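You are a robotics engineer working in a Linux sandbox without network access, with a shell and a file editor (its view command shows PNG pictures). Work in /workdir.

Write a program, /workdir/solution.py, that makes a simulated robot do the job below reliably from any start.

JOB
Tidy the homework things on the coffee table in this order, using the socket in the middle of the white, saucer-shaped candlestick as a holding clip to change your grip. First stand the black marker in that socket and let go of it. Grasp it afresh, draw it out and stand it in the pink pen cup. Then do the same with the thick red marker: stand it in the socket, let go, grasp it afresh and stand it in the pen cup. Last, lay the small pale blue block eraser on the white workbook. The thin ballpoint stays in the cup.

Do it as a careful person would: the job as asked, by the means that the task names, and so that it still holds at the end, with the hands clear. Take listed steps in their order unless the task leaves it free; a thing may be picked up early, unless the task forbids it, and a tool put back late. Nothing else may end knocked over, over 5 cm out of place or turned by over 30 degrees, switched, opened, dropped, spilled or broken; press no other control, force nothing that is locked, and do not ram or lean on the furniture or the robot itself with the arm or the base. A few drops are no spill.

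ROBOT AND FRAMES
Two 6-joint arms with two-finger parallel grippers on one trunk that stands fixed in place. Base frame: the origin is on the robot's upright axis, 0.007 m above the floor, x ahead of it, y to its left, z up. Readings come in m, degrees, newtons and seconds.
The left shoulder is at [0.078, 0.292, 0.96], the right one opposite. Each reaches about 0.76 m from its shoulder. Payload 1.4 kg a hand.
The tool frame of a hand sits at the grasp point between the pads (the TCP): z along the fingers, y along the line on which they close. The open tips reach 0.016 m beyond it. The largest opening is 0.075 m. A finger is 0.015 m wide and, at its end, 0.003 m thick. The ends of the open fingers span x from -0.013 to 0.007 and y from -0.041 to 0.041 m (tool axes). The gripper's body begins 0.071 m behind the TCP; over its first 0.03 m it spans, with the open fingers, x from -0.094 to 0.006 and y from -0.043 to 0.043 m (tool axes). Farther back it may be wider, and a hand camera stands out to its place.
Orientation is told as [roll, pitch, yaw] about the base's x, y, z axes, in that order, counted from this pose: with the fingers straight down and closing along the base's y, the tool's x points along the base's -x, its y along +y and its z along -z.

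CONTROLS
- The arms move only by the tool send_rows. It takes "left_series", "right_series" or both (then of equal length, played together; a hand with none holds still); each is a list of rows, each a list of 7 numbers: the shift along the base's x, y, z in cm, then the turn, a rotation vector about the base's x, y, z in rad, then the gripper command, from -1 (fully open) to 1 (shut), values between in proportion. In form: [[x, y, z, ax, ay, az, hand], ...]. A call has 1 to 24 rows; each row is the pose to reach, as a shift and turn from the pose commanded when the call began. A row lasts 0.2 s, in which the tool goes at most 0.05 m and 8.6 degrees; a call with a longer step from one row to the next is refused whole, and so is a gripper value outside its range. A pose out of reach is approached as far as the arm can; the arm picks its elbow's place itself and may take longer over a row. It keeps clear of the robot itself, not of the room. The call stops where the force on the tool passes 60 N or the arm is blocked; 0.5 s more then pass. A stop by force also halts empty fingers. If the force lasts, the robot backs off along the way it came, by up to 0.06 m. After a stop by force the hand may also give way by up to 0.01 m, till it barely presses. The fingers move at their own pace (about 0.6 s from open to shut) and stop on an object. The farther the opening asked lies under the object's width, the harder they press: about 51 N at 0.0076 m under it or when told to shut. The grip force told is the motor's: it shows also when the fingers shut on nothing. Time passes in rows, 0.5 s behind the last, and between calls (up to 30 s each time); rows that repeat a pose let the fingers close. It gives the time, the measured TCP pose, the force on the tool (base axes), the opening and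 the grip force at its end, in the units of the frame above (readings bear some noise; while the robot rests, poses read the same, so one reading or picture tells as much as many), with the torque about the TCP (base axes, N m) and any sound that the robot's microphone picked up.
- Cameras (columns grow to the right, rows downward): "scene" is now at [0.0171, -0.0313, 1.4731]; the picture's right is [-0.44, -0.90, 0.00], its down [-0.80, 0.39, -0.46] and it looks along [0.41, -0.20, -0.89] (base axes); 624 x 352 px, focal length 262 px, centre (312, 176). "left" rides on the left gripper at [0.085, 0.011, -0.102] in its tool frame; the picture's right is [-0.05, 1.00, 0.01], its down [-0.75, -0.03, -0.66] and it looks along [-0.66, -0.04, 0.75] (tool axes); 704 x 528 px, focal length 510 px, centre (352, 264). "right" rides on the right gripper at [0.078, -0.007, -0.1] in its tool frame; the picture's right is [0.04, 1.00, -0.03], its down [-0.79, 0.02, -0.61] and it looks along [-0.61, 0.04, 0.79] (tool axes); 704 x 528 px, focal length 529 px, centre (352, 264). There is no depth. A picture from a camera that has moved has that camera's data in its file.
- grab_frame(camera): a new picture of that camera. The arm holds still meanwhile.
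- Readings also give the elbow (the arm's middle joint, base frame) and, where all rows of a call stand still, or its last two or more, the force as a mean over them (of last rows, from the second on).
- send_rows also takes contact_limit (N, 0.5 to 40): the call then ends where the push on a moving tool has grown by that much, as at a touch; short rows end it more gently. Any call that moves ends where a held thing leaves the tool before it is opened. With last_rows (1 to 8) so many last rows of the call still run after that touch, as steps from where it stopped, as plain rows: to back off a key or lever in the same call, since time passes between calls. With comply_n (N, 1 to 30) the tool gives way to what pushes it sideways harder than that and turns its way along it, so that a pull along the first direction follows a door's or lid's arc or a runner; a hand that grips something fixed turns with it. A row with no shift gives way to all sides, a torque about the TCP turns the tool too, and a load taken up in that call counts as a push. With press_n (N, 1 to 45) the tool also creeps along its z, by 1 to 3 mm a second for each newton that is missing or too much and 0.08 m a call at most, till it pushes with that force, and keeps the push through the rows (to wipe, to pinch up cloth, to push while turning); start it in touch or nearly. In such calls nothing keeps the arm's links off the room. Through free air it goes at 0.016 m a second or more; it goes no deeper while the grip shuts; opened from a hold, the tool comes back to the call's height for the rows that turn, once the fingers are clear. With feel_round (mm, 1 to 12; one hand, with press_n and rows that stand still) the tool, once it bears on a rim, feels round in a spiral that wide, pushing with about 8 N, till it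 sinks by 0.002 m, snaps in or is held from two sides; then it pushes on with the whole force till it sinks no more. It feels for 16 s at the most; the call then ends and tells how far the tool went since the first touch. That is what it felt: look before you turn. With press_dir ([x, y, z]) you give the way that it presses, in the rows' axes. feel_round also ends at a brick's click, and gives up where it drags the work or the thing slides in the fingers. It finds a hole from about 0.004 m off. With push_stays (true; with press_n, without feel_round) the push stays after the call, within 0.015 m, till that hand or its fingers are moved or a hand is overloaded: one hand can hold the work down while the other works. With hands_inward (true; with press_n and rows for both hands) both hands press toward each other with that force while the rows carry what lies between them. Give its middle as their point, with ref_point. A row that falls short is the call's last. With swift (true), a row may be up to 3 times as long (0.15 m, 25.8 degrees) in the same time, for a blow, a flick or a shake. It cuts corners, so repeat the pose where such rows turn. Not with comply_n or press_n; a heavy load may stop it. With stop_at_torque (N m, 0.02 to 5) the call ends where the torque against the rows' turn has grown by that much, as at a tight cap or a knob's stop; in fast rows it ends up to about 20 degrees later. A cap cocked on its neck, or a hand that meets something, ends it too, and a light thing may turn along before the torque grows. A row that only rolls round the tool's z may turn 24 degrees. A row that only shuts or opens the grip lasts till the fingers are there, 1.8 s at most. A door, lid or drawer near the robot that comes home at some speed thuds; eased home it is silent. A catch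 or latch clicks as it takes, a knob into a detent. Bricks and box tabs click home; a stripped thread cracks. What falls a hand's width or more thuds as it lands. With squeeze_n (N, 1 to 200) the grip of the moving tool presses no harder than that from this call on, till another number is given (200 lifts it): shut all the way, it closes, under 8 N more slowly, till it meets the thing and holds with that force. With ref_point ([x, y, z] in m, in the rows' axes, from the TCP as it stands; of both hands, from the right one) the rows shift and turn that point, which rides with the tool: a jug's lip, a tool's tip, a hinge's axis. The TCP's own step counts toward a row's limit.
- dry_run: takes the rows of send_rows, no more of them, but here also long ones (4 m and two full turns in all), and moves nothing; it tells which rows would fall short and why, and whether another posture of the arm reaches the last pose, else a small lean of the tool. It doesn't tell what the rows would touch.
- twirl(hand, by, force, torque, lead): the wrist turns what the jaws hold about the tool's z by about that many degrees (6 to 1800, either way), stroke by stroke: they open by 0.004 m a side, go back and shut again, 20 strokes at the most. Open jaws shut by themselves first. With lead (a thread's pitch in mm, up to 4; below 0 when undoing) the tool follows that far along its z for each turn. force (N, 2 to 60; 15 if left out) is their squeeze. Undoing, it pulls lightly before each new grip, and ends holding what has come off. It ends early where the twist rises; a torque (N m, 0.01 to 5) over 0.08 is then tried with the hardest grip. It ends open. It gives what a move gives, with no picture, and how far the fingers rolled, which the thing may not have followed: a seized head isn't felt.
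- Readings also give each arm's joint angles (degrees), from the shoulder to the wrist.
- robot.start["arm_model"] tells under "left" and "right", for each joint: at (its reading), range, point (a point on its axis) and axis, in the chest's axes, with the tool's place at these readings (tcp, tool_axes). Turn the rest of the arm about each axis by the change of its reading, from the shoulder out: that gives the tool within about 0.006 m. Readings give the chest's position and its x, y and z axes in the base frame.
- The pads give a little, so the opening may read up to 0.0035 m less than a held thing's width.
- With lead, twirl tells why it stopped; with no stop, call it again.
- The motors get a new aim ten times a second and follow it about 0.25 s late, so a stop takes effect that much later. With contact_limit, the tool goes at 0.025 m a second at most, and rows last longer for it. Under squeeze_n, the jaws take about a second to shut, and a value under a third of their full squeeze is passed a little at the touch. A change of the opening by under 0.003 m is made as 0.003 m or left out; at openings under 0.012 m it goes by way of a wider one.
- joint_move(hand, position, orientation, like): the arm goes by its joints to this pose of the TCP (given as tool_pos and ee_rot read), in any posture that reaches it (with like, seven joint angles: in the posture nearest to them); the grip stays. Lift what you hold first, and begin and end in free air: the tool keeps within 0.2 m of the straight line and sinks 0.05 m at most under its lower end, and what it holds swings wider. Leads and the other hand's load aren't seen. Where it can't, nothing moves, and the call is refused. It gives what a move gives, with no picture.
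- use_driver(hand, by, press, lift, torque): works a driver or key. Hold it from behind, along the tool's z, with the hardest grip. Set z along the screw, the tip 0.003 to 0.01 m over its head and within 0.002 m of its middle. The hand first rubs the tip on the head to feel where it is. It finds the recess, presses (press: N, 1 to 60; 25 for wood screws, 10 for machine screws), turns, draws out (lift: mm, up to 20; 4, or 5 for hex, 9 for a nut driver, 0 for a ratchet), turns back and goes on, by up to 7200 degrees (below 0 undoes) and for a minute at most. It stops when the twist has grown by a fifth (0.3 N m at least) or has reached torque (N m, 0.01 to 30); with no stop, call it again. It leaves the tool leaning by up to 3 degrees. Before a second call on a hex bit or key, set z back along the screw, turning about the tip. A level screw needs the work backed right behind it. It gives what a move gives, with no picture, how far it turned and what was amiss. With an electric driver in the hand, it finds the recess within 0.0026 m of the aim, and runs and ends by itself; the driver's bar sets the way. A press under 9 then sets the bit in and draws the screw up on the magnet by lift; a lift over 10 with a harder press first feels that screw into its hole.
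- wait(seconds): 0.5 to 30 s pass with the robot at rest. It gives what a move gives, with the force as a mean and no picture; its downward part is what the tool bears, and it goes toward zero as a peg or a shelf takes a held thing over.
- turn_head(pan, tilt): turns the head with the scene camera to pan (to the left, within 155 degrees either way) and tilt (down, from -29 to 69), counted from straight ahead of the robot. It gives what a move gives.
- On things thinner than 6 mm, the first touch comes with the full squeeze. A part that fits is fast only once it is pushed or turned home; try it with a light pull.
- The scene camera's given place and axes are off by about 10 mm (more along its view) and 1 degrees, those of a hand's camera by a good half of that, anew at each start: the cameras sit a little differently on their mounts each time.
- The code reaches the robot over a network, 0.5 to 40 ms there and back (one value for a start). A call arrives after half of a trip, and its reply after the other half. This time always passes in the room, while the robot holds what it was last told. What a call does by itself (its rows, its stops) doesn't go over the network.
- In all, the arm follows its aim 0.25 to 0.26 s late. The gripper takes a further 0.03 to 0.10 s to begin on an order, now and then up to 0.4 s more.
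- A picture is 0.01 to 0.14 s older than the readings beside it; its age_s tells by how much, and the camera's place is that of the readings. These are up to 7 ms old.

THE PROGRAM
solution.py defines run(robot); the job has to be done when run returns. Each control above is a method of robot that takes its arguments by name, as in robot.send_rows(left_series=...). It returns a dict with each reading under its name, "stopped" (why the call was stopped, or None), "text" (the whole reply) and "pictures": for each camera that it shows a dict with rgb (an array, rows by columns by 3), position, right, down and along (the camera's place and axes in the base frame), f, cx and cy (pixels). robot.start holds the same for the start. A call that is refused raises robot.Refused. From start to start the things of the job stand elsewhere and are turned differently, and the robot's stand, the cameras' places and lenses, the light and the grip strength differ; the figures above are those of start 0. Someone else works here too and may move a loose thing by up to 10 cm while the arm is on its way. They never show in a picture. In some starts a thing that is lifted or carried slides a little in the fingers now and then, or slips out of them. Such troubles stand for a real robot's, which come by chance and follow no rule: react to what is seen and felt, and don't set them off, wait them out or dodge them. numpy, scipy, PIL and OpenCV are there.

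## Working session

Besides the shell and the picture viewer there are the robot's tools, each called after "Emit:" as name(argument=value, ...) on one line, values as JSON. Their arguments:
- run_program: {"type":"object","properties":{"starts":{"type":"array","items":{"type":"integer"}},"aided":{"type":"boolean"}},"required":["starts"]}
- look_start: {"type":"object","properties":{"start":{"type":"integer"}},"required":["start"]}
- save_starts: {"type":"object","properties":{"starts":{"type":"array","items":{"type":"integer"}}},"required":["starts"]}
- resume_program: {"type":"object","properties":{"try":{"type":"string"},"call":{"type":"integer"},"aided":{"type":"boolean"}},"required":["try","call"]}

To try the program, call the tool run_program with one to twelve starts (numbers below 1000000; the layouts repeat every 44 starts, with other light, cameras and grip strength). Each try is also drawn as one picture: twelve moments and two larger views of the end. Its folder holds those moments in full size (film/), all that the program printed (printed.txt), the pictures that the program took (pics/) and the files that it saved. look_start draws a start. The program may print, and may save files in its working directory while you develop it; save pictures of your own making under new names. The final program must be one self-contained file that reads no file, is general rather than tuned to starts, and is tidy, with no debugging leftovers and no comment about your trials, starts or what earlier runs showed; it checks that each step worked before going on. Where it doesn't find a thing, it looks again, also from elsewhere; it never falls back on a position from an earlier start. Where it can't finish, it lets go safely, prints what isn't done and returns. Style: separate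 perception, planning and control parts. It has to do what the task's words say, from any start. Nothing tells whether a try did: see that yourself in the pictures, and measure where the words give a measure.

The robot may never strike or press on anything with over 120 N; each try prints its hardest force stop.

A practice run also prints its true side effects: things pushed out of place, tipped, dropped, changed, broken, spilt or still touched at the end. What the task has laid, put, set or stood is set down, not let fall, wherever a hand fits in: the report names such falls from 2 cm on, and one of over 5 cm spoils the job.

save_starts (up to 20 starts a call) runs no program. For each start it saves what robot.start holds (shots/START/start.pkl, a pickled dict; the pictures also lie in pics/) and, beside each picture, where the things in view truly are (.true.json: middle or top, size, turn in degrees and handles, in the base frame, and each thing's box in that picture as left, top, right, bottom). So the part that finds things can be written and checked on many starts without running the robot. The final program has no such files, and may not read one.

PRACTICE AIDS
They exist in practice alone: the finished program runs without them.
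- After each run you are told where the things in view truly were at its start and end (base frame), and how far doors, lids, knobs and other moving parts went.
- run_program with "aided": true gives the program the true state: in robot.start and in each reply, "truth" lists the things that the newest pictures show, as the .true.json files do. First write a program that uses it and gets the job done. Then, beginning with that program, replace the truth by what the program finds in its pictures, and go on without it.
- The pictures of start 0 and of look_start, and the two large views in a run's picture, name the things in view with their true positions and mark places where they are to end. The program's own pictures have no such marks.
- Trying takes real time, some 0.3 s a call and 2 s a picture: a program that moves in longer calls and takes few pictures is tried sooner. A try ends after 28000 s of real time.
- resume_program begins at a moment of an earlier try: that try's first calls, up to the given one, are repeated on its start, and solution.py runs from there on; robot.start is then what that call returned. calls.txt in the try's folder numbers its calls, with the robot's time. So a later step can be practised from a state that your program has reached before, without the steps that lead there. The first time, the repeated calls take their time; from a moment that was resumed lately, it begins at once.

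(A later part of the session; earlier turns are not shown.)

View /workdir/dev/m.png

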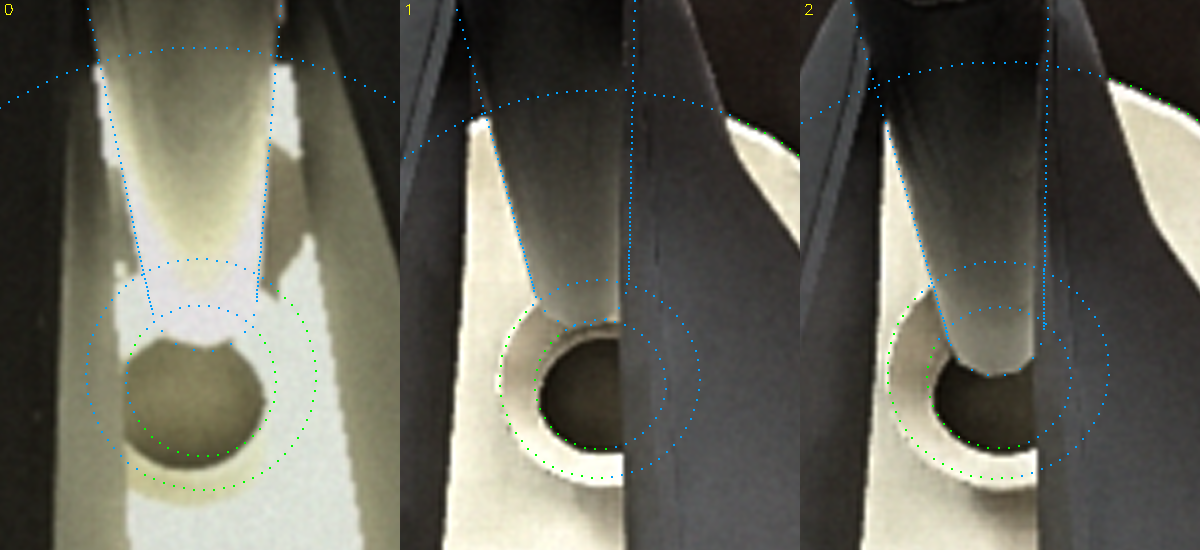

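```bash
cd /workdir/dev && wc -l parts/* && cat parts/p1_geometry.py && cat build.sh && cat devtail.py
```

```text
  173 parts/p1_geometry.py
  463 parts/p2_fit.py
  140 parts/p3_world.py
  329 parts/p4_plan.py
  133 parts/p5_control.py
  345 parts/p6_job.py
 1583 total
"""Tidy the homework things on the coffee table.

Each marker is stood in the candlestick's socket, let go, grasped afresh and stood in the pen
cup; then the eraser is laid on the workbook.

Parts: geometry, kinematics, perception, planning, control, and the job itself.
Lengths are in metres, angles in radians, poses are 4x4 matrices; most functions also take stacks.
"""
import copy
import itertools

import cv2
import numpy as np
from scipy import ndimage
from scipy.spatial.transform import Rotation

# ======================================================================================
# Geometry
# ======================================================================================

X, Y, Z = np.eye(3)
DEG = np.pi / 180
LEVEL = np.array([1.0, 1.0, 0.0])


def norm(v):
    return np.linalg.norm(v, axis=-1)


def dot(a, b):
    return (a * b).sum(-1)


def unit(v):
    return v / np.maximum(norm(v), 1e-12)[..., None]


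def times(amount, direction):
    return np.asarray(amount, float)[..., None] * direction


def heading(angle):
    return times(np.cos(angle), X) + times(np.sin(angle), Y)


def frame(rotation, origin):
    rotation, origin = np.asarray(rotation), np.asarray(origin)
    pose = np.zeros(np.broadcast_shapes(rotation.shape[:-2], origin.shape[:-1]) + (4, 4))
    pose[..., :3, :3], pose[..., :3, 3], pose[..., 3, 3] = rotation, origin, 1
    return pose


def shift(offset):
    return frame(np.eye(3), offset)


def turn(vector):
    vector = np.array(vector, float)
    rotation = Rotation.from_rotvec(vector.reshape(-1, 3)).as_matrix()
    return frame(rotation.reshape(vector.shape + (3,)), np.zeros(3))


def turn_of(pose):
    return Rotation.from_matrix(pose[..., :3, :3]).as_rotvec()


def swing(a, b):
    """The shortest turn that takes direction a to direction b."""
    normal = np.cross(a, b)
    return turn(times(np.arctan2(norm(normal), dot(a, b)), unit(normal)))


def nudge(twist):
    return shift(twist[..., :3]) @ turn(twist[..., 3:])


def origin(pose):
    return pose[..., :3, 3]


def axis(pose, index):
    return pose[..., :3, index]


def inverse(pose):
    rotation = np.swapaxes(pose[..., :3, :3], -1, -2)
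    return frame(rotation, -dot(rotation, origin(pose)[..., None, :]))


def place(pose, points):
    return points @ np.swapaxes(pose[..., :3, :3], -1, -2) + origin(pose)[..., None, :]


def segment_distance(points, a, b):
    offset, length = points - a, norm(b - a)
    along = offset @ unit(b - a)
    nearest = np.clip(along, 0, length)
    return np.sqrt(abs(np.einsum('...i,...i', offset, offset) + nearest * (nearest - 2 * along)))


def grid(*values):
    """Every combination of the given values, as one flat array for each."""
    return [v.ravel() for v in np.meshgrid(*values, indexing='ij')]


# ======================================================================================
# Kinematics. Joints: azimuth, shoulder, elbow, wrist pitch, wrist yaw, roll.
# ======================================================================================

SIDES = {'left': 1, 'right': -1}
ARM_ROOT = np.array([0.06, 0.30, 0.96])
SHOULDER, UPPER_ARM, FOREARM, WRIST = 0.02, 0.264, 0.2522, 0.074
TCP = np.array([0.044, 0.0, 0.1663])
STAND_EDGE_X, STAND_Z = 0.16, 0.88
FULLY_OPEN = 0.075


def arm_root(side):
    return ARM_ROOT * [1, SIDES[side], 1]


def arm_frames(side, q):
    """The poses of elbow, wrist, flange and tool."""
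    q = np.moveaxis(np.asarray(q), -1, 0)
    shoulder = shift(arm_root(side)) @ turn(times(q[0], Z)) @ shift(SHOULDER * X)
    elbow = shoulder @ turn(times(q[1], Y)) @ shift(UPPER_ARM * Z)
    wrist = elbow @ turn(times(q[2], Y)) @ shift(FOREARM * Z)
    flange = wrist @ turn(times(q[3], Y)) @ shift(WRIST * Z)
    tool = flange @ turn(times(q[4], -X)) @ turn(times(q[5], Z)) @ shift(TCP)
    return elbow, wrist, flange, tool


def tool_pose(side, q):
    return arm_frames(side, q)[-1]


def joints_for(side, tool):
    """Joint angles for a tool pose; beyond the reach the elbow comes out straight."""
    x, z = axis(tool, 0), axis(tool, 2)
    flange = origin(tool @ shift(-TCP)) - arm_root(side)
    azimuth = np.arctan2(flange[..., 1], flange[..., 0])
    ahead, aside = heading(azimuth), heading(azimuth + np.pi / 2)
    pitch = np.arctan2(dot(z, ahead), z[..., 2]) % (2 * np.pi)
    out = dot(flange, ahead) - SHOULDER - WRIST * np.sin(pitch)
    up = flange[..., 2] - WRIST * np.cos(pitch)
    bend = (out ** 2 + up ** 2 - UPPER_ARM ** 2 - FOREARM ** 2) / (2 * UPPER_ARM * FOREARM)
    elbow = np.arccos(np.clip(bend, -1, 1))
    shoulder = np.arctan2(out, up) - np.arctan2(FOREARM * np.sin(elbow),
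                                                UPPER_ARM + FOREARM * np.cos(elbow))
    across = unit(aside - times(dot(aside, z), z))
    roll = np.arctan2(dot(x, across), dot(x, np.cross(across, z)))
    yaw = np.arcsin(np.clip(dot(z, aside), -1, 1))
    return np.stack([azimuth, shoulder, elbow, pitch - shoulder - elbow, yaw, roll], -1)


def reach_margin(side, q):
    """Roughly how far the tool can still go before a joint ends or the arm meets the stand."""
    azimuth, shoulder, elbow, pitch, yaw, roll = np.moveaxis(q, -1, 0)
    inward = -SIDES[side] * azimuth / DEG
    lowest = np.interp(inward, [48, 55, 60, 65, 70, 85], [118, 109, 105, 103, 99, 60]) * DEG
    margins = [(UPPER_ARM + FOREARM) * (1 - np.cos(elbow / 2)) - 0.002 - 0.03 * (elbow <= 0),
               0.25 * (lowest - shoulder), 0.25 * (125 * DEG - elbow),
               0.25 * (100 * DEG - abs(azimuth)), 0.25 * (shoulder + 5 * DEG),
               0.15 * (88 * DEG - abs(pitch - 13.8 * DEG)),
               0.15 * (80 * DEG - abs(yaw)), 0.12 * (119 * DEG - abs(roll))]
    for part in np.linspace(0, 1, 6):
        reach = part * FOREARM
        out = SHOULDER + UPPER_ARM * np.sin(shoulder) + reach * np.sin(shoulder + elbow)
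        up = UPPER_ARM * np.cos(shoulder) + reach * np.cos(shoulder + elbow)
        before = np.maximum(ARM_ROOT[0] + out * np.cos(azimuth) - STAND_EDGE_X, 0)
        beside = np.maximum(abs(ARM_ROOT[2] + up - STAND_Z) - 0.013, 0)
        margins.append(np.hypot(before, beside) - 0.030 - 0.014 * part)
    return np.min(margins, 0)
#!/bin/sh
cd /workdir/dev; cat parts/p*.py > ../solution.py; [ "$1" = final ] || cat devtail.py >> ../solution.py; python3 -c "exec(open('../solution.py').read())"


# ---- dev only
import pickle, time, traceback
LOG, TRACE = [], []
class Tap:
    def __init__(s, robot):
        s.r, s.start, s.Refused = robot, robot.start, robot.Refused
        s.log('start', {}, robot.start)
    def log(s, name, k, r):
        LOG.append((name, k, {**r, 'pictures': {c: {a: b for a, b in p.items() if a != 'rgb'} for c, p in r.get('pictures', {}).items()}}))
    def __getattr__(s, name):
        def call(**k):
            r = getattr(s.r, name)(**k); s.log(name, k, r); return r
        return call
def _short(a):
    if isinstance(a, Kind): return a.name
    if isinstance(a, Arm): return a.side
    if isinstance(a, Body): return '%s:%.2f' % (a.kind.name, getattr(a, 'score', -1))
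    if isinstance(a, (float, np.floating)): return '%.4f' % a
    if isinstance(a, (bool, np.bool_, str)) or a is None: return str(a)
    if isinstance(a, tuple): return ' '.join(filter(None, map(_short, a)))
    return ''
DEPTH = [0]
def _trace(owner, name):
    f = owner[name] if isinstance(owner, dict) else getattr(owner, name)
    def g(*a, **k):
        i = len(TRACE); TRACE.append('%3d %s%s(%s)' % (len(LOG) - 1, ' ' * DEPTH[0], name, _short(a))); DEPTH[0] += 1
        try:
            r = f(*a, **k); TRACE[i] += ' -> ' + _short(r) if r is not None or name.startswith('detect') else ''; return r
        except Setback as e:
            TRACE[i] += ' !! %s' % e; raise
        finally: DEPTH[0] -= 1
    owner.__setitem__(name, g) if isinstance(owner, dict) else setattr(owner, name, g)
for _o, _ns in ((Job, [n for n in vars(Job) if n[0] != '_' and n != 'run']), (Scout, 'survey calibrate confirm find find_standing'.split()), (World, ['detect', 'detect_standing']),
                (Arm, ['touch_down', 'grasp']), (globals(), ['plan_pick', 'plan_relay', 'plan_regrasp'])):
    for _n in _ns: _trace(_o, _n)
_run = run
def run(robot):
    try: _run(Tap(robot))
    except Exception: print(traceback.format_exc()[-700:])
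    finally:
        pickle.dump(LOG, open('log.pkl', 'wb')); open('trace.txt', 'w').write('\n'.join(TRACE) + '\n')
# oracle
def _truth(size):
    for n, k, r in LOG[::-1]:
        for t in r.get('truth', []):
            if t['name'] == 'marker' and abs(t['size'][2] - size) < .01: return shift(t['centre']) @ turn(np.radians(t['yaw'] - 90) * Z)
_det = World.detect
def _oracle(s, view, kind, centre, radius, *a, **k):
    if kind is not BLACK or _truth(.215) is None: return _det(s, view, kind, centre, radius, *a, **k)
    red = _det(s, view, RED, s.things[RED].position(), .03) or s.things[RED]
    f = footing(red); t = _truth(.185)
    if dot(f[:3, 0], t[:3, 0]) < 0: f = f @ turn(np.pi * Z)
    f = f @ shift(X * (inverse(f) @ footing(s.things[RED]))[0, 3]) @ inverse(t) @ _truth(.215)
    return s.resting(BLACK, origin(f), turn_of(f)[2], .001, f[2, 3] - s.table.height())
World.detect = _oracle
```

```bash
cd /workdir/dev && cat parts/p2_fit.py
```

```text
# ======================================================================================
# Perception, 1: what is estimated
# ======================================================================================

class Unknown:
    """Numbers that are estimated, with a prior belief that they are near zero."""

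    def __init__(self, *sigma):
        self.sigma = np.maximum(sigma, 1e-7)
        self.value = np.zeros(len(sigma))


def lathe(*profile):
    """Corner points of a convex solid of revolution about z, from (radius, height) pairs."""
    ring = heading(np.linspace(0, 2 * np.pi, 36, endpoint=False))
    return np.vstack([radius * ring + height * Z for radius, height in profile])


def block(length, width, height):
    return np.array(list(itertools.product((-.5, .5), (-.5, .5), (0, 1)))) * [length, width, height]


class Kind:
    """What a thing looks like: its convex shape, the cue that shows its edge, its colour test."""

    def __init__(self, name, corners, cue, colour, size_sigma=(0.005, 0.005), yaw_step=180):
        self.name, self.corners, self.cue, self.colour = name, corners, cue, colour
        self.size = Unknown(*size_sigma)
        self.size_axes = [0, 1, 2] if len(size_sigma) == 3 else [0, 0, 1]
        self.yaws = np.arange(0, 180, yaw_step) * DEG
        self.rest = np.eye(4)

    def sized(self, points):
        return points * (1 + self.size.value[..., None, self.size_axes])

    def extent(self):
        return np.ptp(self.sized(self.corners), axis=0)


class Pen(Kind):
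    """A pen's z runs from its middle to its cap; at rest it lies along x."""

    def __init__(self, name, length, radius, cue, colour):
        corners = lathe((0.9 * radius, -length / 2), (0.97 * radius, length / 5),
                        (0.63 * radius, length / 2))
        super().__init__(name, corners, cue, colour, (0.03, 0.003), yaw_step=1.5)
        self.length, self.radius = length, radius
        self.rest = shift(radius * Z) @ turn(np.pi / 2 * Y)


CANDLESTICK = Kind('candlestick', lathe((0.0578, 0.009)), 'white',
                   lambda r, g, b: min(r, g, b) > max(45, 0.6 * max(r, g, b)))
CUP = Kind('pen cup', lathe((0.0346, 0.051), (0.042, 0.124)), 'red',
           lambda r, g, b: r > 1.15 * g + 10)
WORKBOOK = Kind('workbook', block(0.297, 0.21, 0.014), 'white',
                lambda r, g, b: min(r, g, b) > max(60, 0.6 * max(r, g, b)), (0.01, 0.01, 0.01), 1.5)
ERASER = Kind('eraser', block(0.060, 0.0225, 0.026), 'blue',
              lambda r, g, b: b > max(50, 0.98 * r) and g > 0.98 * r, (0.06, 0.07, 0.07), 6)
BLACK = Pen('black marker', 0.215, 0.0075, 'bluish', lambda r, g, b: max(r, b) < 1.4 * g + 8)
RED = Pen('red marker', 0.185, 0.0075, 'red', lambda r, g, b: r > 1.15 * g + 10)
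BALLPOINT = Pen('ballpoint', 0.175, 0.004, 'dark', lambda r, g, b: True)

SOCKET_FLOOR, SOCKET_TOP = 0.005, 0.035
CUP_FLOOR, CUP_TOP, CUP_FLOOR_RADIUS, CUP_TOP_RADIUS = 0.004, 0.125, 0.0215, 0.038


class Table:
    """The table top; its height is measured, starting from that of a usual coffee table."""

    def __init__(self):
        self.error = Unknown(0.04)

    def height(self):
        return 0.43 + self.error.value[..., 0]

    def pose(self, view=None):
        return shift(times(self.height(), Z))

    def unknowns(self):
        return [self.error]


class InHand:
    """The carrier of whatever rides with the hand that takes the picture."""

    def pose(self, view):
        return view.tool()

    def unknowns(self):
        return []


class Body:
    """A thing whose pose on its carrier is known up to an error that is estimated."""

    def __init__(self, kind, carrier, guess, sigma, cues=None):
        self.kind, self.carrier, self.guess, self.error = kind, carrier, guess, Unknown(*sigma)
        self.cues = cues or [kind.cue]

    def local(self):
        return self.guess @ nudge(self.error.value)

    def pose(self, view=None):
        return self.carrier.pose(view) @ self.local()

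    def position(self):
        return origin(self.pose())

    def corners(self):
        return place(self.pose(), self.kind.sized(self.kind.corners))

    def in_camera(self, view, points):
        return place(inverse(view.camera()) @ self.pose(view), self.kind.sized(points))

    def unknowns(self):
        return [self.error, self.kind.size, *self.carrier.unknowns()]

    def silhouette(self, pixels):
        """Indices of the corners along the outline, given the corners' pixels."""
        hull = cv2.convexHull(pixels.astype(np.float32), returnPoints=False)[:, 0]
        return np.r_[hull, hull[0]]


class Held(Body):
    """A thing between the pads: it can slide along them and turn about their line."""

    def __init__(self, kind, held):
        self.pivot = frame(held[:3, :3], 0.006 * Z)
        sigma = [0.0015, 0.0005, 0.004, 0.7 * DEG, 4 * DEG, 0]
        super().__init__(kind, InHand(), inverse(self.pivot) @ held, sigma, raised_cues(kind))

    def local(self):
        return self.pivot @ nudge(self.error.value) @ self.guess


class Finger(Body):
    """A finger's outline as the hand's own camera sees it: outer edge, tip, inner edge."""

    EDGE = np.array([(6.1, 20.9, -47), (5.9, 7, -13.2), (5.4, 2.7, 13.7), (5, 1.3, 15),
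                     (3.8, 0.1, 14.6), (-4.3, -0.6, 12.6), (-19.6, 0.2, -0.2), (-45, 2, -28)]) / 1000

    def __init__(self, sign, opening):
        edge = (self.EDGE + opening / 2 * Y) * [1, sign, 1]
        super().__init__(Kind('finger', edge, 'steady', None), InHand(), np.eye(4), np.zeros(6))

    def silhouette(self, pixels):
        return np.arange(len(pixels))


# ======================================================================================
# Perception, 2: pictures, and the fitting of outlines to their edges
# ======================================================================================

# Each cue turns a picture into one in which a thing is lighter than its ground,
# scaled so that a faint edge has a slope of about 1: (function of r, g, b; blur in pixels).
CUES = {
    'white': (lambda r, g, b: np.minimum(g, b) / 7, 0.7),
    'red': (lambda r, g, b: (r - g) / 5, 0.7),
    'blue': (lambda r, g, b: (1.6 * b - 0.6 * r) / 6, 0.7),
    'bluish': (lambda r, g, b: np.log((b + 15) / (r + 15)) / 0.007, 1.2),
    'dark': (lambda r, g, b: -np.log(r + g + 2 * b + 80) / 0.05, 0.7),
}


def sample(image, pixels, mode=cv2.INTER_LINEAR):
    where = np.clip(pixels, -9999, 9999).astype(np.float32).reshape(-1, pixels.shape[-2], 2)
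    return cv2.remap(image, where, None, mode).reshape(pixels.shape[:-1] + image.shape[2:])


def slopes_of(image):
    return np.dstack([cv2.Sobel(image, -1, 1, 0), cv2.Sobel(image, -1, 0, 1)]) / 8


def edge_strength(across, along):
    """The slope across an outline, as far as the picture's edge runs the outline's way."""
    return np.maximum(across - 1.5 * abs(along), 0)


def saturate(strength):
    return strength / (strength + 1)


class View:
    """One picture; subclasses know where its camera was."""

    def __init__(self, picture):
        self.rgb, self.focal = picture['rgb'], picture['f']
        self.centre = np.array([picture['cx'], picture['cy']]) - 0.5
        axes = Rotation.from_matrix(np.transpose([picture[k] for k in ('right', 'down', 'along')]))
        self.told = frame(axes.as_matrix(), picture['position'])
        self.free = np.pad(np.ones(np.subtract(self.rgb.shape[:2], 4), np.uint8), 2)
        self.cache = {}

    def pixels(self, points):
        return points[..., :2] / np.maximum(points[..., 2:], 0.01) * self.focal + self.centre

    def project(self, points):
        return self.pixels(place(inverse(self.camera()), points))

    def rays(self, pixels):
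        """Directions in the camera's axes."""
        return unit(np.concatenate([(pixels - self.centre) / self.focal, 0 * pixels[..., :1] + 1], -1))

    def on_level(self, pixels, height):
        camera = self.camera()
        rays = self.rays(pixels) @ camera[:3, :3].T
        return origin(camera) + times((height - camera[2, 3]) / np.minimum(rays[..., 2], -0.05), rays)

    def shows(self, pixels):
        return sample(self.free, pixels, cv2.INTER_NEAREST) > 0

    def cue(self, name):
        """The cue's picture and its slopes."""
        if name not in self.cache:
            function, blur = CUES[name]
            image = cv2.GaussianBlur(function(*cv2.split(self.rgb.astype(np.float32))), (0, 0), blur)
            self.cache[name] = image, slopes_of(image)
        return self.cache[name]

    def hide(self, pixels, margin):
        polygon = [np.clip(pixels, -9999, 9999).round().astype(np.int32)]
        cv2.fillPoly(self.free, polygon, 0)
        cv2.polylines(self.free, polygon, True, 0, 2 * margin)


class SceneView(View):
    def __init__(self, picture, mount_error):
        super().__init__(picture)
        self.mount_error, self.slack = mount_error, Unknown(*[0.003] * 3, *[0.2 * DEG] * 3)

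    def camera(self):
        return self.told @ nudge(self.mount_error.value + self.slack.value)

    def unknowns(self):
        return [self.mount_error, self.slack]


class Calibration:
    """How an arm's joints and its camera's mount differ from what the robot tells."""

    def __init__(self, side):
        self.side, self.done = side, False
        self.joint_error = Unknown(*np.array([1, 1.3, 2.2, 3.5, 2, 3]) * DEG)
        self.mount_error = Unknown(0.006, 0.006, 0.012, *[0.6 * DEG] * 3)
        self.latest = None

    def offset(self):
        return self.joint_error.value + self.latest.slack.value


class HandView(View):
    def __init__(self, picture, calibration, joints, opening):
        super().__init__(picture)
        self.calibration, self.joints, self.opening = calibration, joints, opening
        self.told_mount = inverse(tool_pose(calibration.side, joints)) @ self.told
        self.slack = Unknown(*[0.18 * DEG] * 6)

    def tool(self):
        error = self.calibration.joint_error.value + self.slack.value
        return tool_pose(self.calibration.side, self.joints + error)

    def mount(self):
        return self.told_mount @ nudge(self.calibration.mount_error.value)

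    def camera(self):
        return self.tool() @ self.mount()

    def unknowns(self):
        return [self.calibration.joint_error, self.calibration.mount_error, self.slack]

    def hide_hand(self):
        base = np.array([(-0.075, 0.002, -0.06), (0.006, 0, -0.08), (0.006, 0.028, -0.07)])
        parts = [(np.vstack([Finger.EDGE, base]) + self.opening / 2 * Y) * [1, sign, 1] for sign in (1, -1)]
        parts.append(np.array([(0.006, -0.07, -0.067), (0.006, 0.07, -0.067),
                               (0.006, 0.07, -0.12), (0.006, -0.07, -0.12)]))
        for part in parts:
            self.hide(self.pixels(place(inverse(self.mount()), part)), margin=3)


class Outline:
    """Points on a body's silhouette in one view, and the picture's edges that match them."""

    def __init__(self, body, view):
        self.body, self.view = body, view
        corners = body.kind.corners
        seen = body.in_camera(view, corners)
        pixels = view.pixels(seen)
        order = body.silhouette(pixels)
        sides = np.diff(pixels[order], axis=0)
        way = np.r_[0, np.cumsum(norm(np.diff(seen[order], axis=0)))]
        count = int(np.clip(norm(sides).sum() / 2.5, 32, 200))
        at = np.interp((np.arange(count) + 0.5) / count * way[-1], way, np.arange(len(way)))
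        side, part = at.astype(int), (at % 1)[:, None]
        a, b = order[side], order[side + 1]
        self.points = corners[a] + part * (corners[b] - corners[a])
        self.pixels = view.pixels(seen[a] + part * (seen[b] - seen[a]))
        self.normals = unit(sides[side, ::-1] * [1, -1])
        self.visible = view.shows(self.pixels)
        self.weights = np.zeros(count)

    def strength(self, pixels):
        """How strong an edge like the outline's the picture has at these pixels."""
        best = 0
        for cue in self.body.cues:
            slope = sample(self.view.cue(cue)[1], pixels)
            across, along = (ndimage.uniform_filter1d(dot(slope, direction), 3, mode='wrap')
                             for direction in (-self.normals, self.normals[:, ::-1] * [1, -1]))
            best = np.maximum(best, edge_strength(abs(across) if cue == 'steady' else across, along))
        return best * self.view.shows(pixels)

    def match(self, reach):
        """Move each point along its normal to the best edge within reach."""
        steps = np.linspace(-reach, reach, 25)
        strength = self.strength(self.pixels + steps[:, None, None] * self.normals)
        best = (np.sqrt(strength) * (1 - 0.25 * (steps[:, None] / reach) ** 2)).argmax(0)
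        self.pixels = self.pixels + times(steps[best], self.normals)
        self.weights = saturate(strength.T[np.arange(len(best)), best]) * self.visible
        return self

    def score(self, reach=1.0):
        """From 0 to 1, how much of the visible outline, on all its sides, lies on edges."""
        if self.visible.mean() < 0.15:
            return 0.0
        steps = np.linspace(-reach, reach, 2 * int(np.ceil(reach)) + 1)
        support = saturate(self.strength(self.pixels + steps[:, None, None] * self.normals).max(0))
        support, normals = support[self.visible], self.normals[self.visible]
        lopsided = norm((support - support.mean()) @ normals) / len(support)
        return (support.mean() - 0.7 * lopsided) * min(1, 0.6 + 0.6 * self.visible.mean())

    def has_its_colour(self):
        seen = self.pixels[self.visible]
        if len(seen) < 5:
            return False
        inside = 0.65 * seen + 0.35 * seen.mean(0)
        colours = sample(self.view.rgb, inside).astype(float)
        return np.mean([self.body.kind.colour(*colour) for colour in colours]) > 0.4

    def misfit(self):
        return dot(self.view.pixels(self.body.in_camera(self.view, self.points)) - self.pixels,
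                   self.normals)

    def unknowns(self):
        return self.body.unknowns() + self.view.unknowns()


def linearise(function, unknowns, step=1e-6):
    """The function's value and its slopes, from one call on a stack of changed unknowns."""
    values = [u.value for u in unknowns]
    count = sum(map(len, values))
    changes = np.split(step * np.eye(count + 1, count, -1), np.cumsum([len(v) for v in values]), 1)
    for u, change in zip(unknowns, changes):
        u.value = u.value + change
    result = function()
    for u, value in zip(unknowns, values):
        u.value = value
    return result[0], (result[1:] - result[0]) / step


def adjust(outlines, unknowns, tolerance, rounds=2):
    """Robust least squares: change the unknowns so that the outlines lie on their edges."""
    ends = np.cumsum([len(u.value) for u in unknowns])
    columns = {u: np.arange(end - len(u.value), end) for u, end in zip(unknowns, ends)}
    sigma = np.concatenate([u.sigma for u in unknowns])
    for _ in range(rounds):
        matrix = np.eye(len(sigma))
        pull = -np.concatenate([u.value for u in unknowns]) / sigma
        for outline in outlines:
            used = [u for u in outline.unknowns() if u in columns]
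            misfit, slopes = linearise(outline.misfit, used)
            index = np.concatenate([columns[u] for u in used])
            slopes = slopes * sigma[index, None]
            weights = 0.2 * outline.weights / (1 + (misfit / tolerance) ** 2) ** 2
            matrix[np.ix_(index, index)] += (slopes * weights) @ slopes.T
            pull[index] -= (slopes * weights) @ misfit
        step = np.linalg.solve(matrix, pull) * sigma
        for u in unknowns:
            u.value = u.value + step[columns[u]]


def fit(bodies, views, unknowns, reaches=(6, 4, 2.5, 2)):
    """Pull the bodies' outlines onto the pictures' edges; gives the matched outlines."""
    for reach in reaches:
        outlines = [Outline(body, view).match(reach) for body in bodies for view in views]
        adjust(outlines, unknowns, reach)
    for outline in outlines:
        outline.weights = outline.weights / (1 + (outline.misfit() / 1.5) ** 2) ** 2
    return outlines


def best_fit(bodies, views, least):
    """Fit each of these guesses to the views; gives the one that fits best, if well enough."""
    best = None
    for body in bodies:
        fit([body], views, [body.error])
        outlines = [Outline(body, view) for view in views]
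        body.score = np.mean([o.score() * o.has_its_colour() for o in outlines])
        if body.score > least:
            best, least = body, body.score
    return best


def fit_fingers(views):
    """Find the camera's mount from the open fingers, the only edges that all views share."""
    doubled = 0
    for view in views:
        slope = view.cue('dark')[1] @ [1, 1j]
        doubled = doubled + slope ** 2 / (abs(slope) ** 2 + 0.3) / len(views)
    slope = 12 * np.sqrt(doubled) * abs(doubled) ** 1.5
    view = views[0]
    view.cache['steady'] = None, np.dstack([slope.real, slope.imag]).astype(np.float32)
    fingers = [Finger(sign, view.opening) for sign in (1, -1)]
    error = view.calibration.mount_error
    outlines = [Outline(finger, view) for finger in fingers]
    across = np.arange(-0.016, 0.0161, 0.0008)
    trials = []
    for depth in np.arange(-0.03, 0.031, 0.003):
        error.value = np.stack(grid(across, across, depth, 0, 0, 0), -1)
        support = sum(saturate(o.strength(view.pixels(o.body.in_camera(view, o.points)))).mean(-1)
                      for o in outlines)
        trials.append((support.max(), tuple(error.value[support.argmax()])))
    error.value = np.array(max(trials)[1])
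    return fit(fingers, [view], [error], reaches=(5, 4, 3, 2, 2))


def sweep(view, make, centre, radius, count):
    """The best few places and turns on the table for an outline, as bodies made by `make`."""
    first = make(centre, 0.0)
    corners = first.corners()
    level, reach = corners[:, 2].mean(), norm(np.ptp(corners, axis=0))
    centre = np.r_[centre[:2], level]
    cell = max(0.0016, 0.7 * norm(centre - origin(view.camera())) / view.focal)
    inner, border = int(radius / cell), int(0.6 * reach / cell)
    ticks = np.arange(-inner - border, inner + border + 1) * cell
    pixels = view.project(centre + times(ticks[None, :], X) + times(ticks[:, None], Y))
    slope = slopes_of(sample(view.cue(first.kind.cue)[0], pixels))
    free = cv2.erode(view.shows(pixels).astype(np.float32), np.ones((3, 3)))
    edges = []
    for c, s, _ in heading(np.arange(24) * 15 * DEG).tolist():
        strength = edge_strength(-c * slope[..., 0] - s * slope[..., 1], s * slope[..., 0] - c * slope[..., 1])
        edges.append(saturate(strength) * free)
    size = 2 * inner + 1
    scores = []
    for yaw in first.kind.yaws:
        spots = view.on_level(Outline(make(centre, yaw), view).pixels, level) - centre
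        normals = np.cross(Z, np.roll(spots, -1, 0) - np.roll(spots, 1, 0))
        bins = np.round(np.arctan2(normals[:, 1], normals[:, 0]) / (15 * DEG)).astype(int) % 24
        halves = (spots @ heading(yaw + np.pi / 2) > 0).astype(int)
        cells = np.clip(np.round(spots / cell).astype(int) + border, 0, 2 * border)
        support, seen = np.zeros((2, 2, size, size), np.float32)
        for i in np.linspace(0, len(spots) - 1, 48).astype(int):
            window = np.s_[cells[i, 1]:cells[i, 1] + size, cells[i, 0]:cells[i, 0] + size]
            support[halves[i]] += edges[bins[i]][window]
            seen[halves[i]] += free[window]
        support /= seen + 8
        scores.append(support[0] * support[1])
    scores = np.array(scores)
    top = scores.max(0)
    rows, columns = np.nonzero((top == ndimage.maximum_filter(top, 9)) & (top > 0.02))
    order = np.argsort(-top[rows, columns])[:count]
    return [make(centre + cell * np.array([c - inner, r - inner, 0]), first.kind.yaws[scores[:, r, c].argmax()])
            for r, c in zip(rows[order], columns[order])]
```

```bash
cd /workdir/dev && cat parts/p3_world.py parts/p5_control.py
```

```text
# ======================================================================================
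# Perception, 3: where the things are
# ======================================================================================

UNSURE_LIFTS = (-0.05, -0.025, 0.0, 0.025, 0.05)


def raised_cues(pen):
    """Off the table, a pen is seen against light things as well."""
    return [pen.cue, 'dark'] if pen is BLACK else [pen.cue]


def pen_ends(pose, pen):
    """The plain end and the cap end."""
    return place(pose, np.outer([-0.5, 0.5], pen.length * Z))


def footing(body):
    """The level frame under a resting thing."""
    pose = body.pose() @ inverse(body.kind.rest)
    return shift(origin(pose)) @ turn(np.arctan2(pose[1, 0], pose[0, 0]) * Z)


class World:
    """The things' places and the cameras' errors, adjusted together over all sightings."""

    def __init__(self):
        self.table = Table()
        self.things = {}
        self.sightings = []
        self.supported = []
        self.scene_mount = Unknown(0.01, 0.01, 0.015, *[1 * DEG] * 3)

    def resting(self, kind, position, yaw, play, lift=0.0):
        """A thing that rests on the table; play is how far its height may seem off."""
        guess = shift(position * LEVEL + lift * Z) @ turn(yaw * Z) @ kind.rest
        if isinstance(kind, Pen):
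            return Body(kind, self.table, guess, [play, 0.03, 0.03, 0.2, 0.7 * DEG, 0])
        turns = len(kind.yaws) > 1
        return Body(kind, self.table, guess, [0.03, 0.03, play, 3 * play, 3 * play, 0.2 * turns])

    def detect(self, view, kind, centre, radius, lifts=(0.0,), least=0.45):
        """Search the table round a point for a resting thing, in one picture."""
        play = 0.02 if lifts is UNSURE_LIFTS else 0.005
        guesses = []
        for lift in lifts:
            guesses += sweep(view, lambda at, yaw: self.resting(kind, at, yaw, play, lift),
                             centre, radius, 5 if len(lifts) == 1 else 2)
        return best_fit(guesses, [view], least)

    def sighted(self, found, view, same_within):
        """Take in a detection; tells whether the thing is still where it was believed to be."""
        kind, known = found.kind, self.things.get(found.kind)
        same = (known is not None and known.carrier is self.table
                and ground_gap(found, known) < same_within)
        if not same:
            base = footing(found)
            lift = found.guess[2, 3] - kind.rest[2, 3]
            known = self.resting(kind, origin(base), turn_of(base)[2], 0.001, lift * (0 < lift < 0.02))
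            self.things[kind] = known
        elif len(kind.yaws) > 1 and dot(axis(footing(found), 0), axis(footing(known), 0)) < 0:
            found = reverse(found)
        outline, = fit([found], [view], [found.error], reaches=(2.5, 2))
        outline.body = known
        outline.weights *= 1.0 if kind is CANDLESTICK else 0.4
        self.sightings.append(outline)
        return same

    def refine(self):
        """Adjust everything to all sightings, and drop those that don't agree with the rest."""
        while self.sightings:
            unknowns = list(dict.fromkeys(u for s in self.sightings for u in s.unknowns()))
            adjust(self.sightings, unknowns, tolerance=1000, rounds=3)
            errors = [np.average(s.misfit() ** 2, weights=s.weights + 1e-9) for s in self.sightings]
            if max(errors) < 2.5 ** 2:
                return
            del self.sightings[np.argmax(errors)]

    def standing(self, pen, holder, foot, lean, cap_up):
        """A pen that stands in a holder, with its lower end at foot (holder's axes)."""
        guess = shift(foot + lean * pen.length / 2) @ swing(Z, lean) @ turn(np.pi * X * (not cap_up))
        sigma = [0.004, 0.004, 0.0015, 2.5 * DEG, 2.5 * DEG, 0]
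        return Body(pen, self.things[holder], guess, sigma, raised_cues(pen))

    def detect_standing(self, views, pen, holder, cap_up=True, least=0.4):
        """Find how a pen leans in the socket or in the cup."""
        guesses = []
        if holder is CANDLESTICK:
            for tilt in np.arange(0.5, 19, 1.2) * DEG:
                for way in heading(np.arange(0, 2 * np.pi, 1.4 * DEG / tilt)):
                    foot = SOCKET_FLOOR * Z - 0.014 * tilt * way
                    guesses.append((foot, unit(Z + np.tan(tilt) * way)))
        else:
            feet = np.vstack([0 * X, heading(np.arange(8) * 45 * DEG)]) * (CUP_FLOOR_RADIUS - pen.radius)
            for way, foot in itertools.product(heading(np.arange(60) * 6 * DEG), feet + CUP_FLOOR * Z):
                guesses.append((foot, unit(way * (CUP_TOP_RADIUS - pen.radius) + CUP_TOP * Z - foot)))
        bodies = [self.standing(pen, holder, foot, lean, cap_up) for foot, lean in guesses]
        bodies.sort(key=lambda body: -sum(Outline(body, view).score(3) for view in views))
        return best_fit(bodies[:8], views, least)

    def pens_in(self, holder):
        return [body for body in self.things.values() if getattr(body.carrier, 'kind', None) is holder]

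    def capsules(self, without=()):
        """The things as obstacles: (one end, other end, radius)."""
        found = []
        for kind, body in self.things.items():
            pose = body.pose()
            if kind in without:
                continue
            if isinstance(kind, Pen):
                found.append((*pen_ends(pose, kind), kind.radius))
            elif kind is CUP:
                found.append((*place(pose, np.outer([0.03, 0.1], Z)), 0.046))
                if BALLPOINT not in self.things:
                    found.append((*place(pose, np.outer([0.13, 0.13], Z)), 0.068))
            elif kind is CANDLESTICK:
                found.append((*place(pose, np.outer([-0.05, -0.05], Z)), 0.09))
            elif kind is ERASER:
                found.append((*place(pose, np.outer([-0.022, 0.022], X) + 0.013 * Z), 0.018))
            else:
                for y in np.linspace(-0.093, 0.093, 7):
                    found.append((*place(pose, np.outer([-0.138, 0.138], X) + y * Y), 0.017))
        return found


def reverse(body):
    """The same resting thing, turned end for end."""
    rest = body.kind.rest
    guess = body.local() @ inverse(rest) @ turn(np.pi * Z) @ rest
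    return Body(body.kind, body.carrier, guess, body.error.sigma, body.cues)


def ground_gap(a, b):
    """How far apart two estimates of a resting thing are; along a pen it counts less."""
    change = inverse(footing(b)) @ footing(a)
    weights = [0.4, 1, 0] if isinstance(a.kind, Pen) else LEVEL
    return norm(origin(change) * weights) + 0.3 * a.kind.extent().max() * abs(change[1, 0])


# ======================================================================================
# Control
# ======================================================================================

class Setback(Exception):
    """A step did not go as planned; the job looks again and decides what to do."""


class Arm:
    """Moves one arm in true coordinates, allowing for its calibration and its joints' friction."""

    FRICTION_LAG = np.array([0.12, 0.5, 0.3, 0.2, 0.25, 0.35]) * DEG

    def __init__(self, robot, side):
        self.robot, self.side, self.calibration = robot, side, Calibration(side)
        self.other = self.load = None
        self.grip, self.lag = -1.0, np.zeros(6)
        self.note(robot.start)
        self.look(robot.start['pictures'].get(side))

    def note(self, reply):
        rotation = Rotation.from_euler('xyz', reply[self.side + '_ee_rot'], degrees=True)
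        told = frame(rotation.as_matrix(), reply[self.side + '_tool_pos']) @ FINGERS_DOWN
        self.told_joints = joints_for(self.side, told)
        self.opening = reply[self.side + '_gripper_width']

    def joints(self):
        return self.told_joints + self.calibration.offset()

    def pose(self):
        return tool_pose(self.side, self.joints())

    def mount(self):
        return self.calibration.latest.mount()

    def look(self, picture=None):
        picture = picture or self.robot.grab_frame(camera=self.side)['pictures'][self.side]
        view = HandView(picture, self.calibration, self.told_joints, self.opening)
        self.calibration.latest = view
        if self.calibration.done:
            view.hide_hand()
        return view

    def blank_view(self):
        """The latest view with only the hand, as it is now, masked: for planning the next."""
        view = copy.copy(self.calibration.latest)
        view.free, view.opening = np.ones_like(view.free), self.opening
        view.hide_hand()
        if self.load:
            view.hide(Outline(self.load, view).pixels, margin=4)
        return view

    def send(self, changes):
        """Play rows, each given as a shift and a rotation vector from where the call begins."""
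        rows = [[*map(float, np.r_[100 * moved, turned]), self.grip] for moved, turned in changes]
        reply = self.robot.send_rows(**{self.side + '_series': rows})
        self.note(reply)
        if self.load and self.opening < 0.006:
            self.load = None
            raise Setback('the thing slipped out of the fingers')
        if reply['stopped']:
            raise Setback(f"the {self.side} arm stopped: {reply['stopped']}")

    def follow(self, waypoints, pace=1.0):
        """Go through joint waypoints; the command leads each joint by its friction lag."""
        corners = np.vstack([self.joints(), waypoints]) - self.calibration.offset()
        fine = np.linspace(corners[:-1], corners[1:], 40, axis=1).reshape(-1, 6)
        poses = tool_pose(self.side, fine)
        steps = inverse(poses[:-1]) @ poses[1:]
        rows = np.r_[0, np.cumsum(np.maximum(norm(origin(steps)) / 0.033, norm(turn_of(steps)) / (6 * DEG)))]
        eased = np.interp(np.linspace(0, 1, int(rows[-1] / pace) + 3), [0, 0.2, 0.8, 1], [0, 0.13, 0.87, 1])
        path = np.transpose([np.interp(eased * rows[-1], rows, column) for column in fine.T])
        commands = [path[0] + self.lag]
        for before, q in zip(path, path[1:]):
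            self.lag = np.clip(self.lag + 12 * (q - before), -self.FRICTION_LAG, self.FRICTION_LAG)
            commands.append(q + self.lag)
        poses = tool_pose(self.side, np.array(commands + commands[-1:]))
        for first in range(0, len(poses) - 1, 24):
            start, part = poses[first], poses[first + 1:first + 25]
            self.send(zip(origin(part) - origin(start), turn_of(part @ inverse(start))))
        self.lag = np.clip(commands[-1] - self.told_joints, -self.FRICTION_LAG, self.FRICTION_LAG)

    def glide(self, goal, pace=0.5):
        """Go in a straight line."""
        start = self.pose()
        part = np.linspace(0, 1, 7)[1:]
        poses = turn(times(part, turn_of(goal @ inverse(start)))) @ start
        poses[:, :3, 3] = origin(start) + times(part, origin(goal) - origin(start))
        self.follow(joints_for(self.side, poses), pace)

    def settle(self, goal, point=0 * Z, within=0.0012):
        """Glide to a pose and correct till a point of the tool is level with where it should be."""
        for _ in range(3):
            self.glide(goal)
            miss = origin((self.pose() - goal) @ shift(point))
            if norm(miss * [1, 1, 0.4]) < within:
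                return

    def touch_down(self, gap, beyond, direction=-Z):
        """Go on till the tool or its load is borne; gives how much deeper than `gap` that was."""
        start, sent, step = origin(self.pose()), 0.0, gap + 0.003
        while True:
            count = int(step / 0.004) + 1
            self.send([(direction * step * (i + 1) / count, 0 * Z) for i in range(count)])
            sent += step
            gone = dot(origin(self.pose()) - start, direction)
            if sent - gone > 0.0055:
                self.send([(-direction * (sent - gone), 0 * Z)])
                return gone - gap
            if gone > gap + beyond:
                return gone - gap
            step = 0.004

    def open(self, opening=FULLY_OPEN):
        self.load = None
        if abs(opening - self.opening) > 0.002 or self.grip == 1:
            self.grip = float(1 - 2 * opening / FULLY_OPEN)
            self.send([(0 * Z, 0 * Z)] * 3)

    def grasp(self, body):
        """Shut the fingers on a thing and note how it sits between them."""
        self.grip = 1.0
        self.send([(0 * Z, 0 * Z)] * 4)
        width = body.kind.extent()[1]
        if not width - 0.007 < self.opening < width + 0.006:
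            raise Setback(f'the fingers did not shut on the {body.kind.name}')
        held = inverse(self.pose()) @ body.pose()
        if isinstance(body.kind, Pen):
            along = unit(axis(held, 2) * [1, 0, 1])
            held = frame(np.transpose([np.cross(Y, along), Y, along]), origin(held) * [1, 0, 1])
        self.load = Held(body.kind, held)
```

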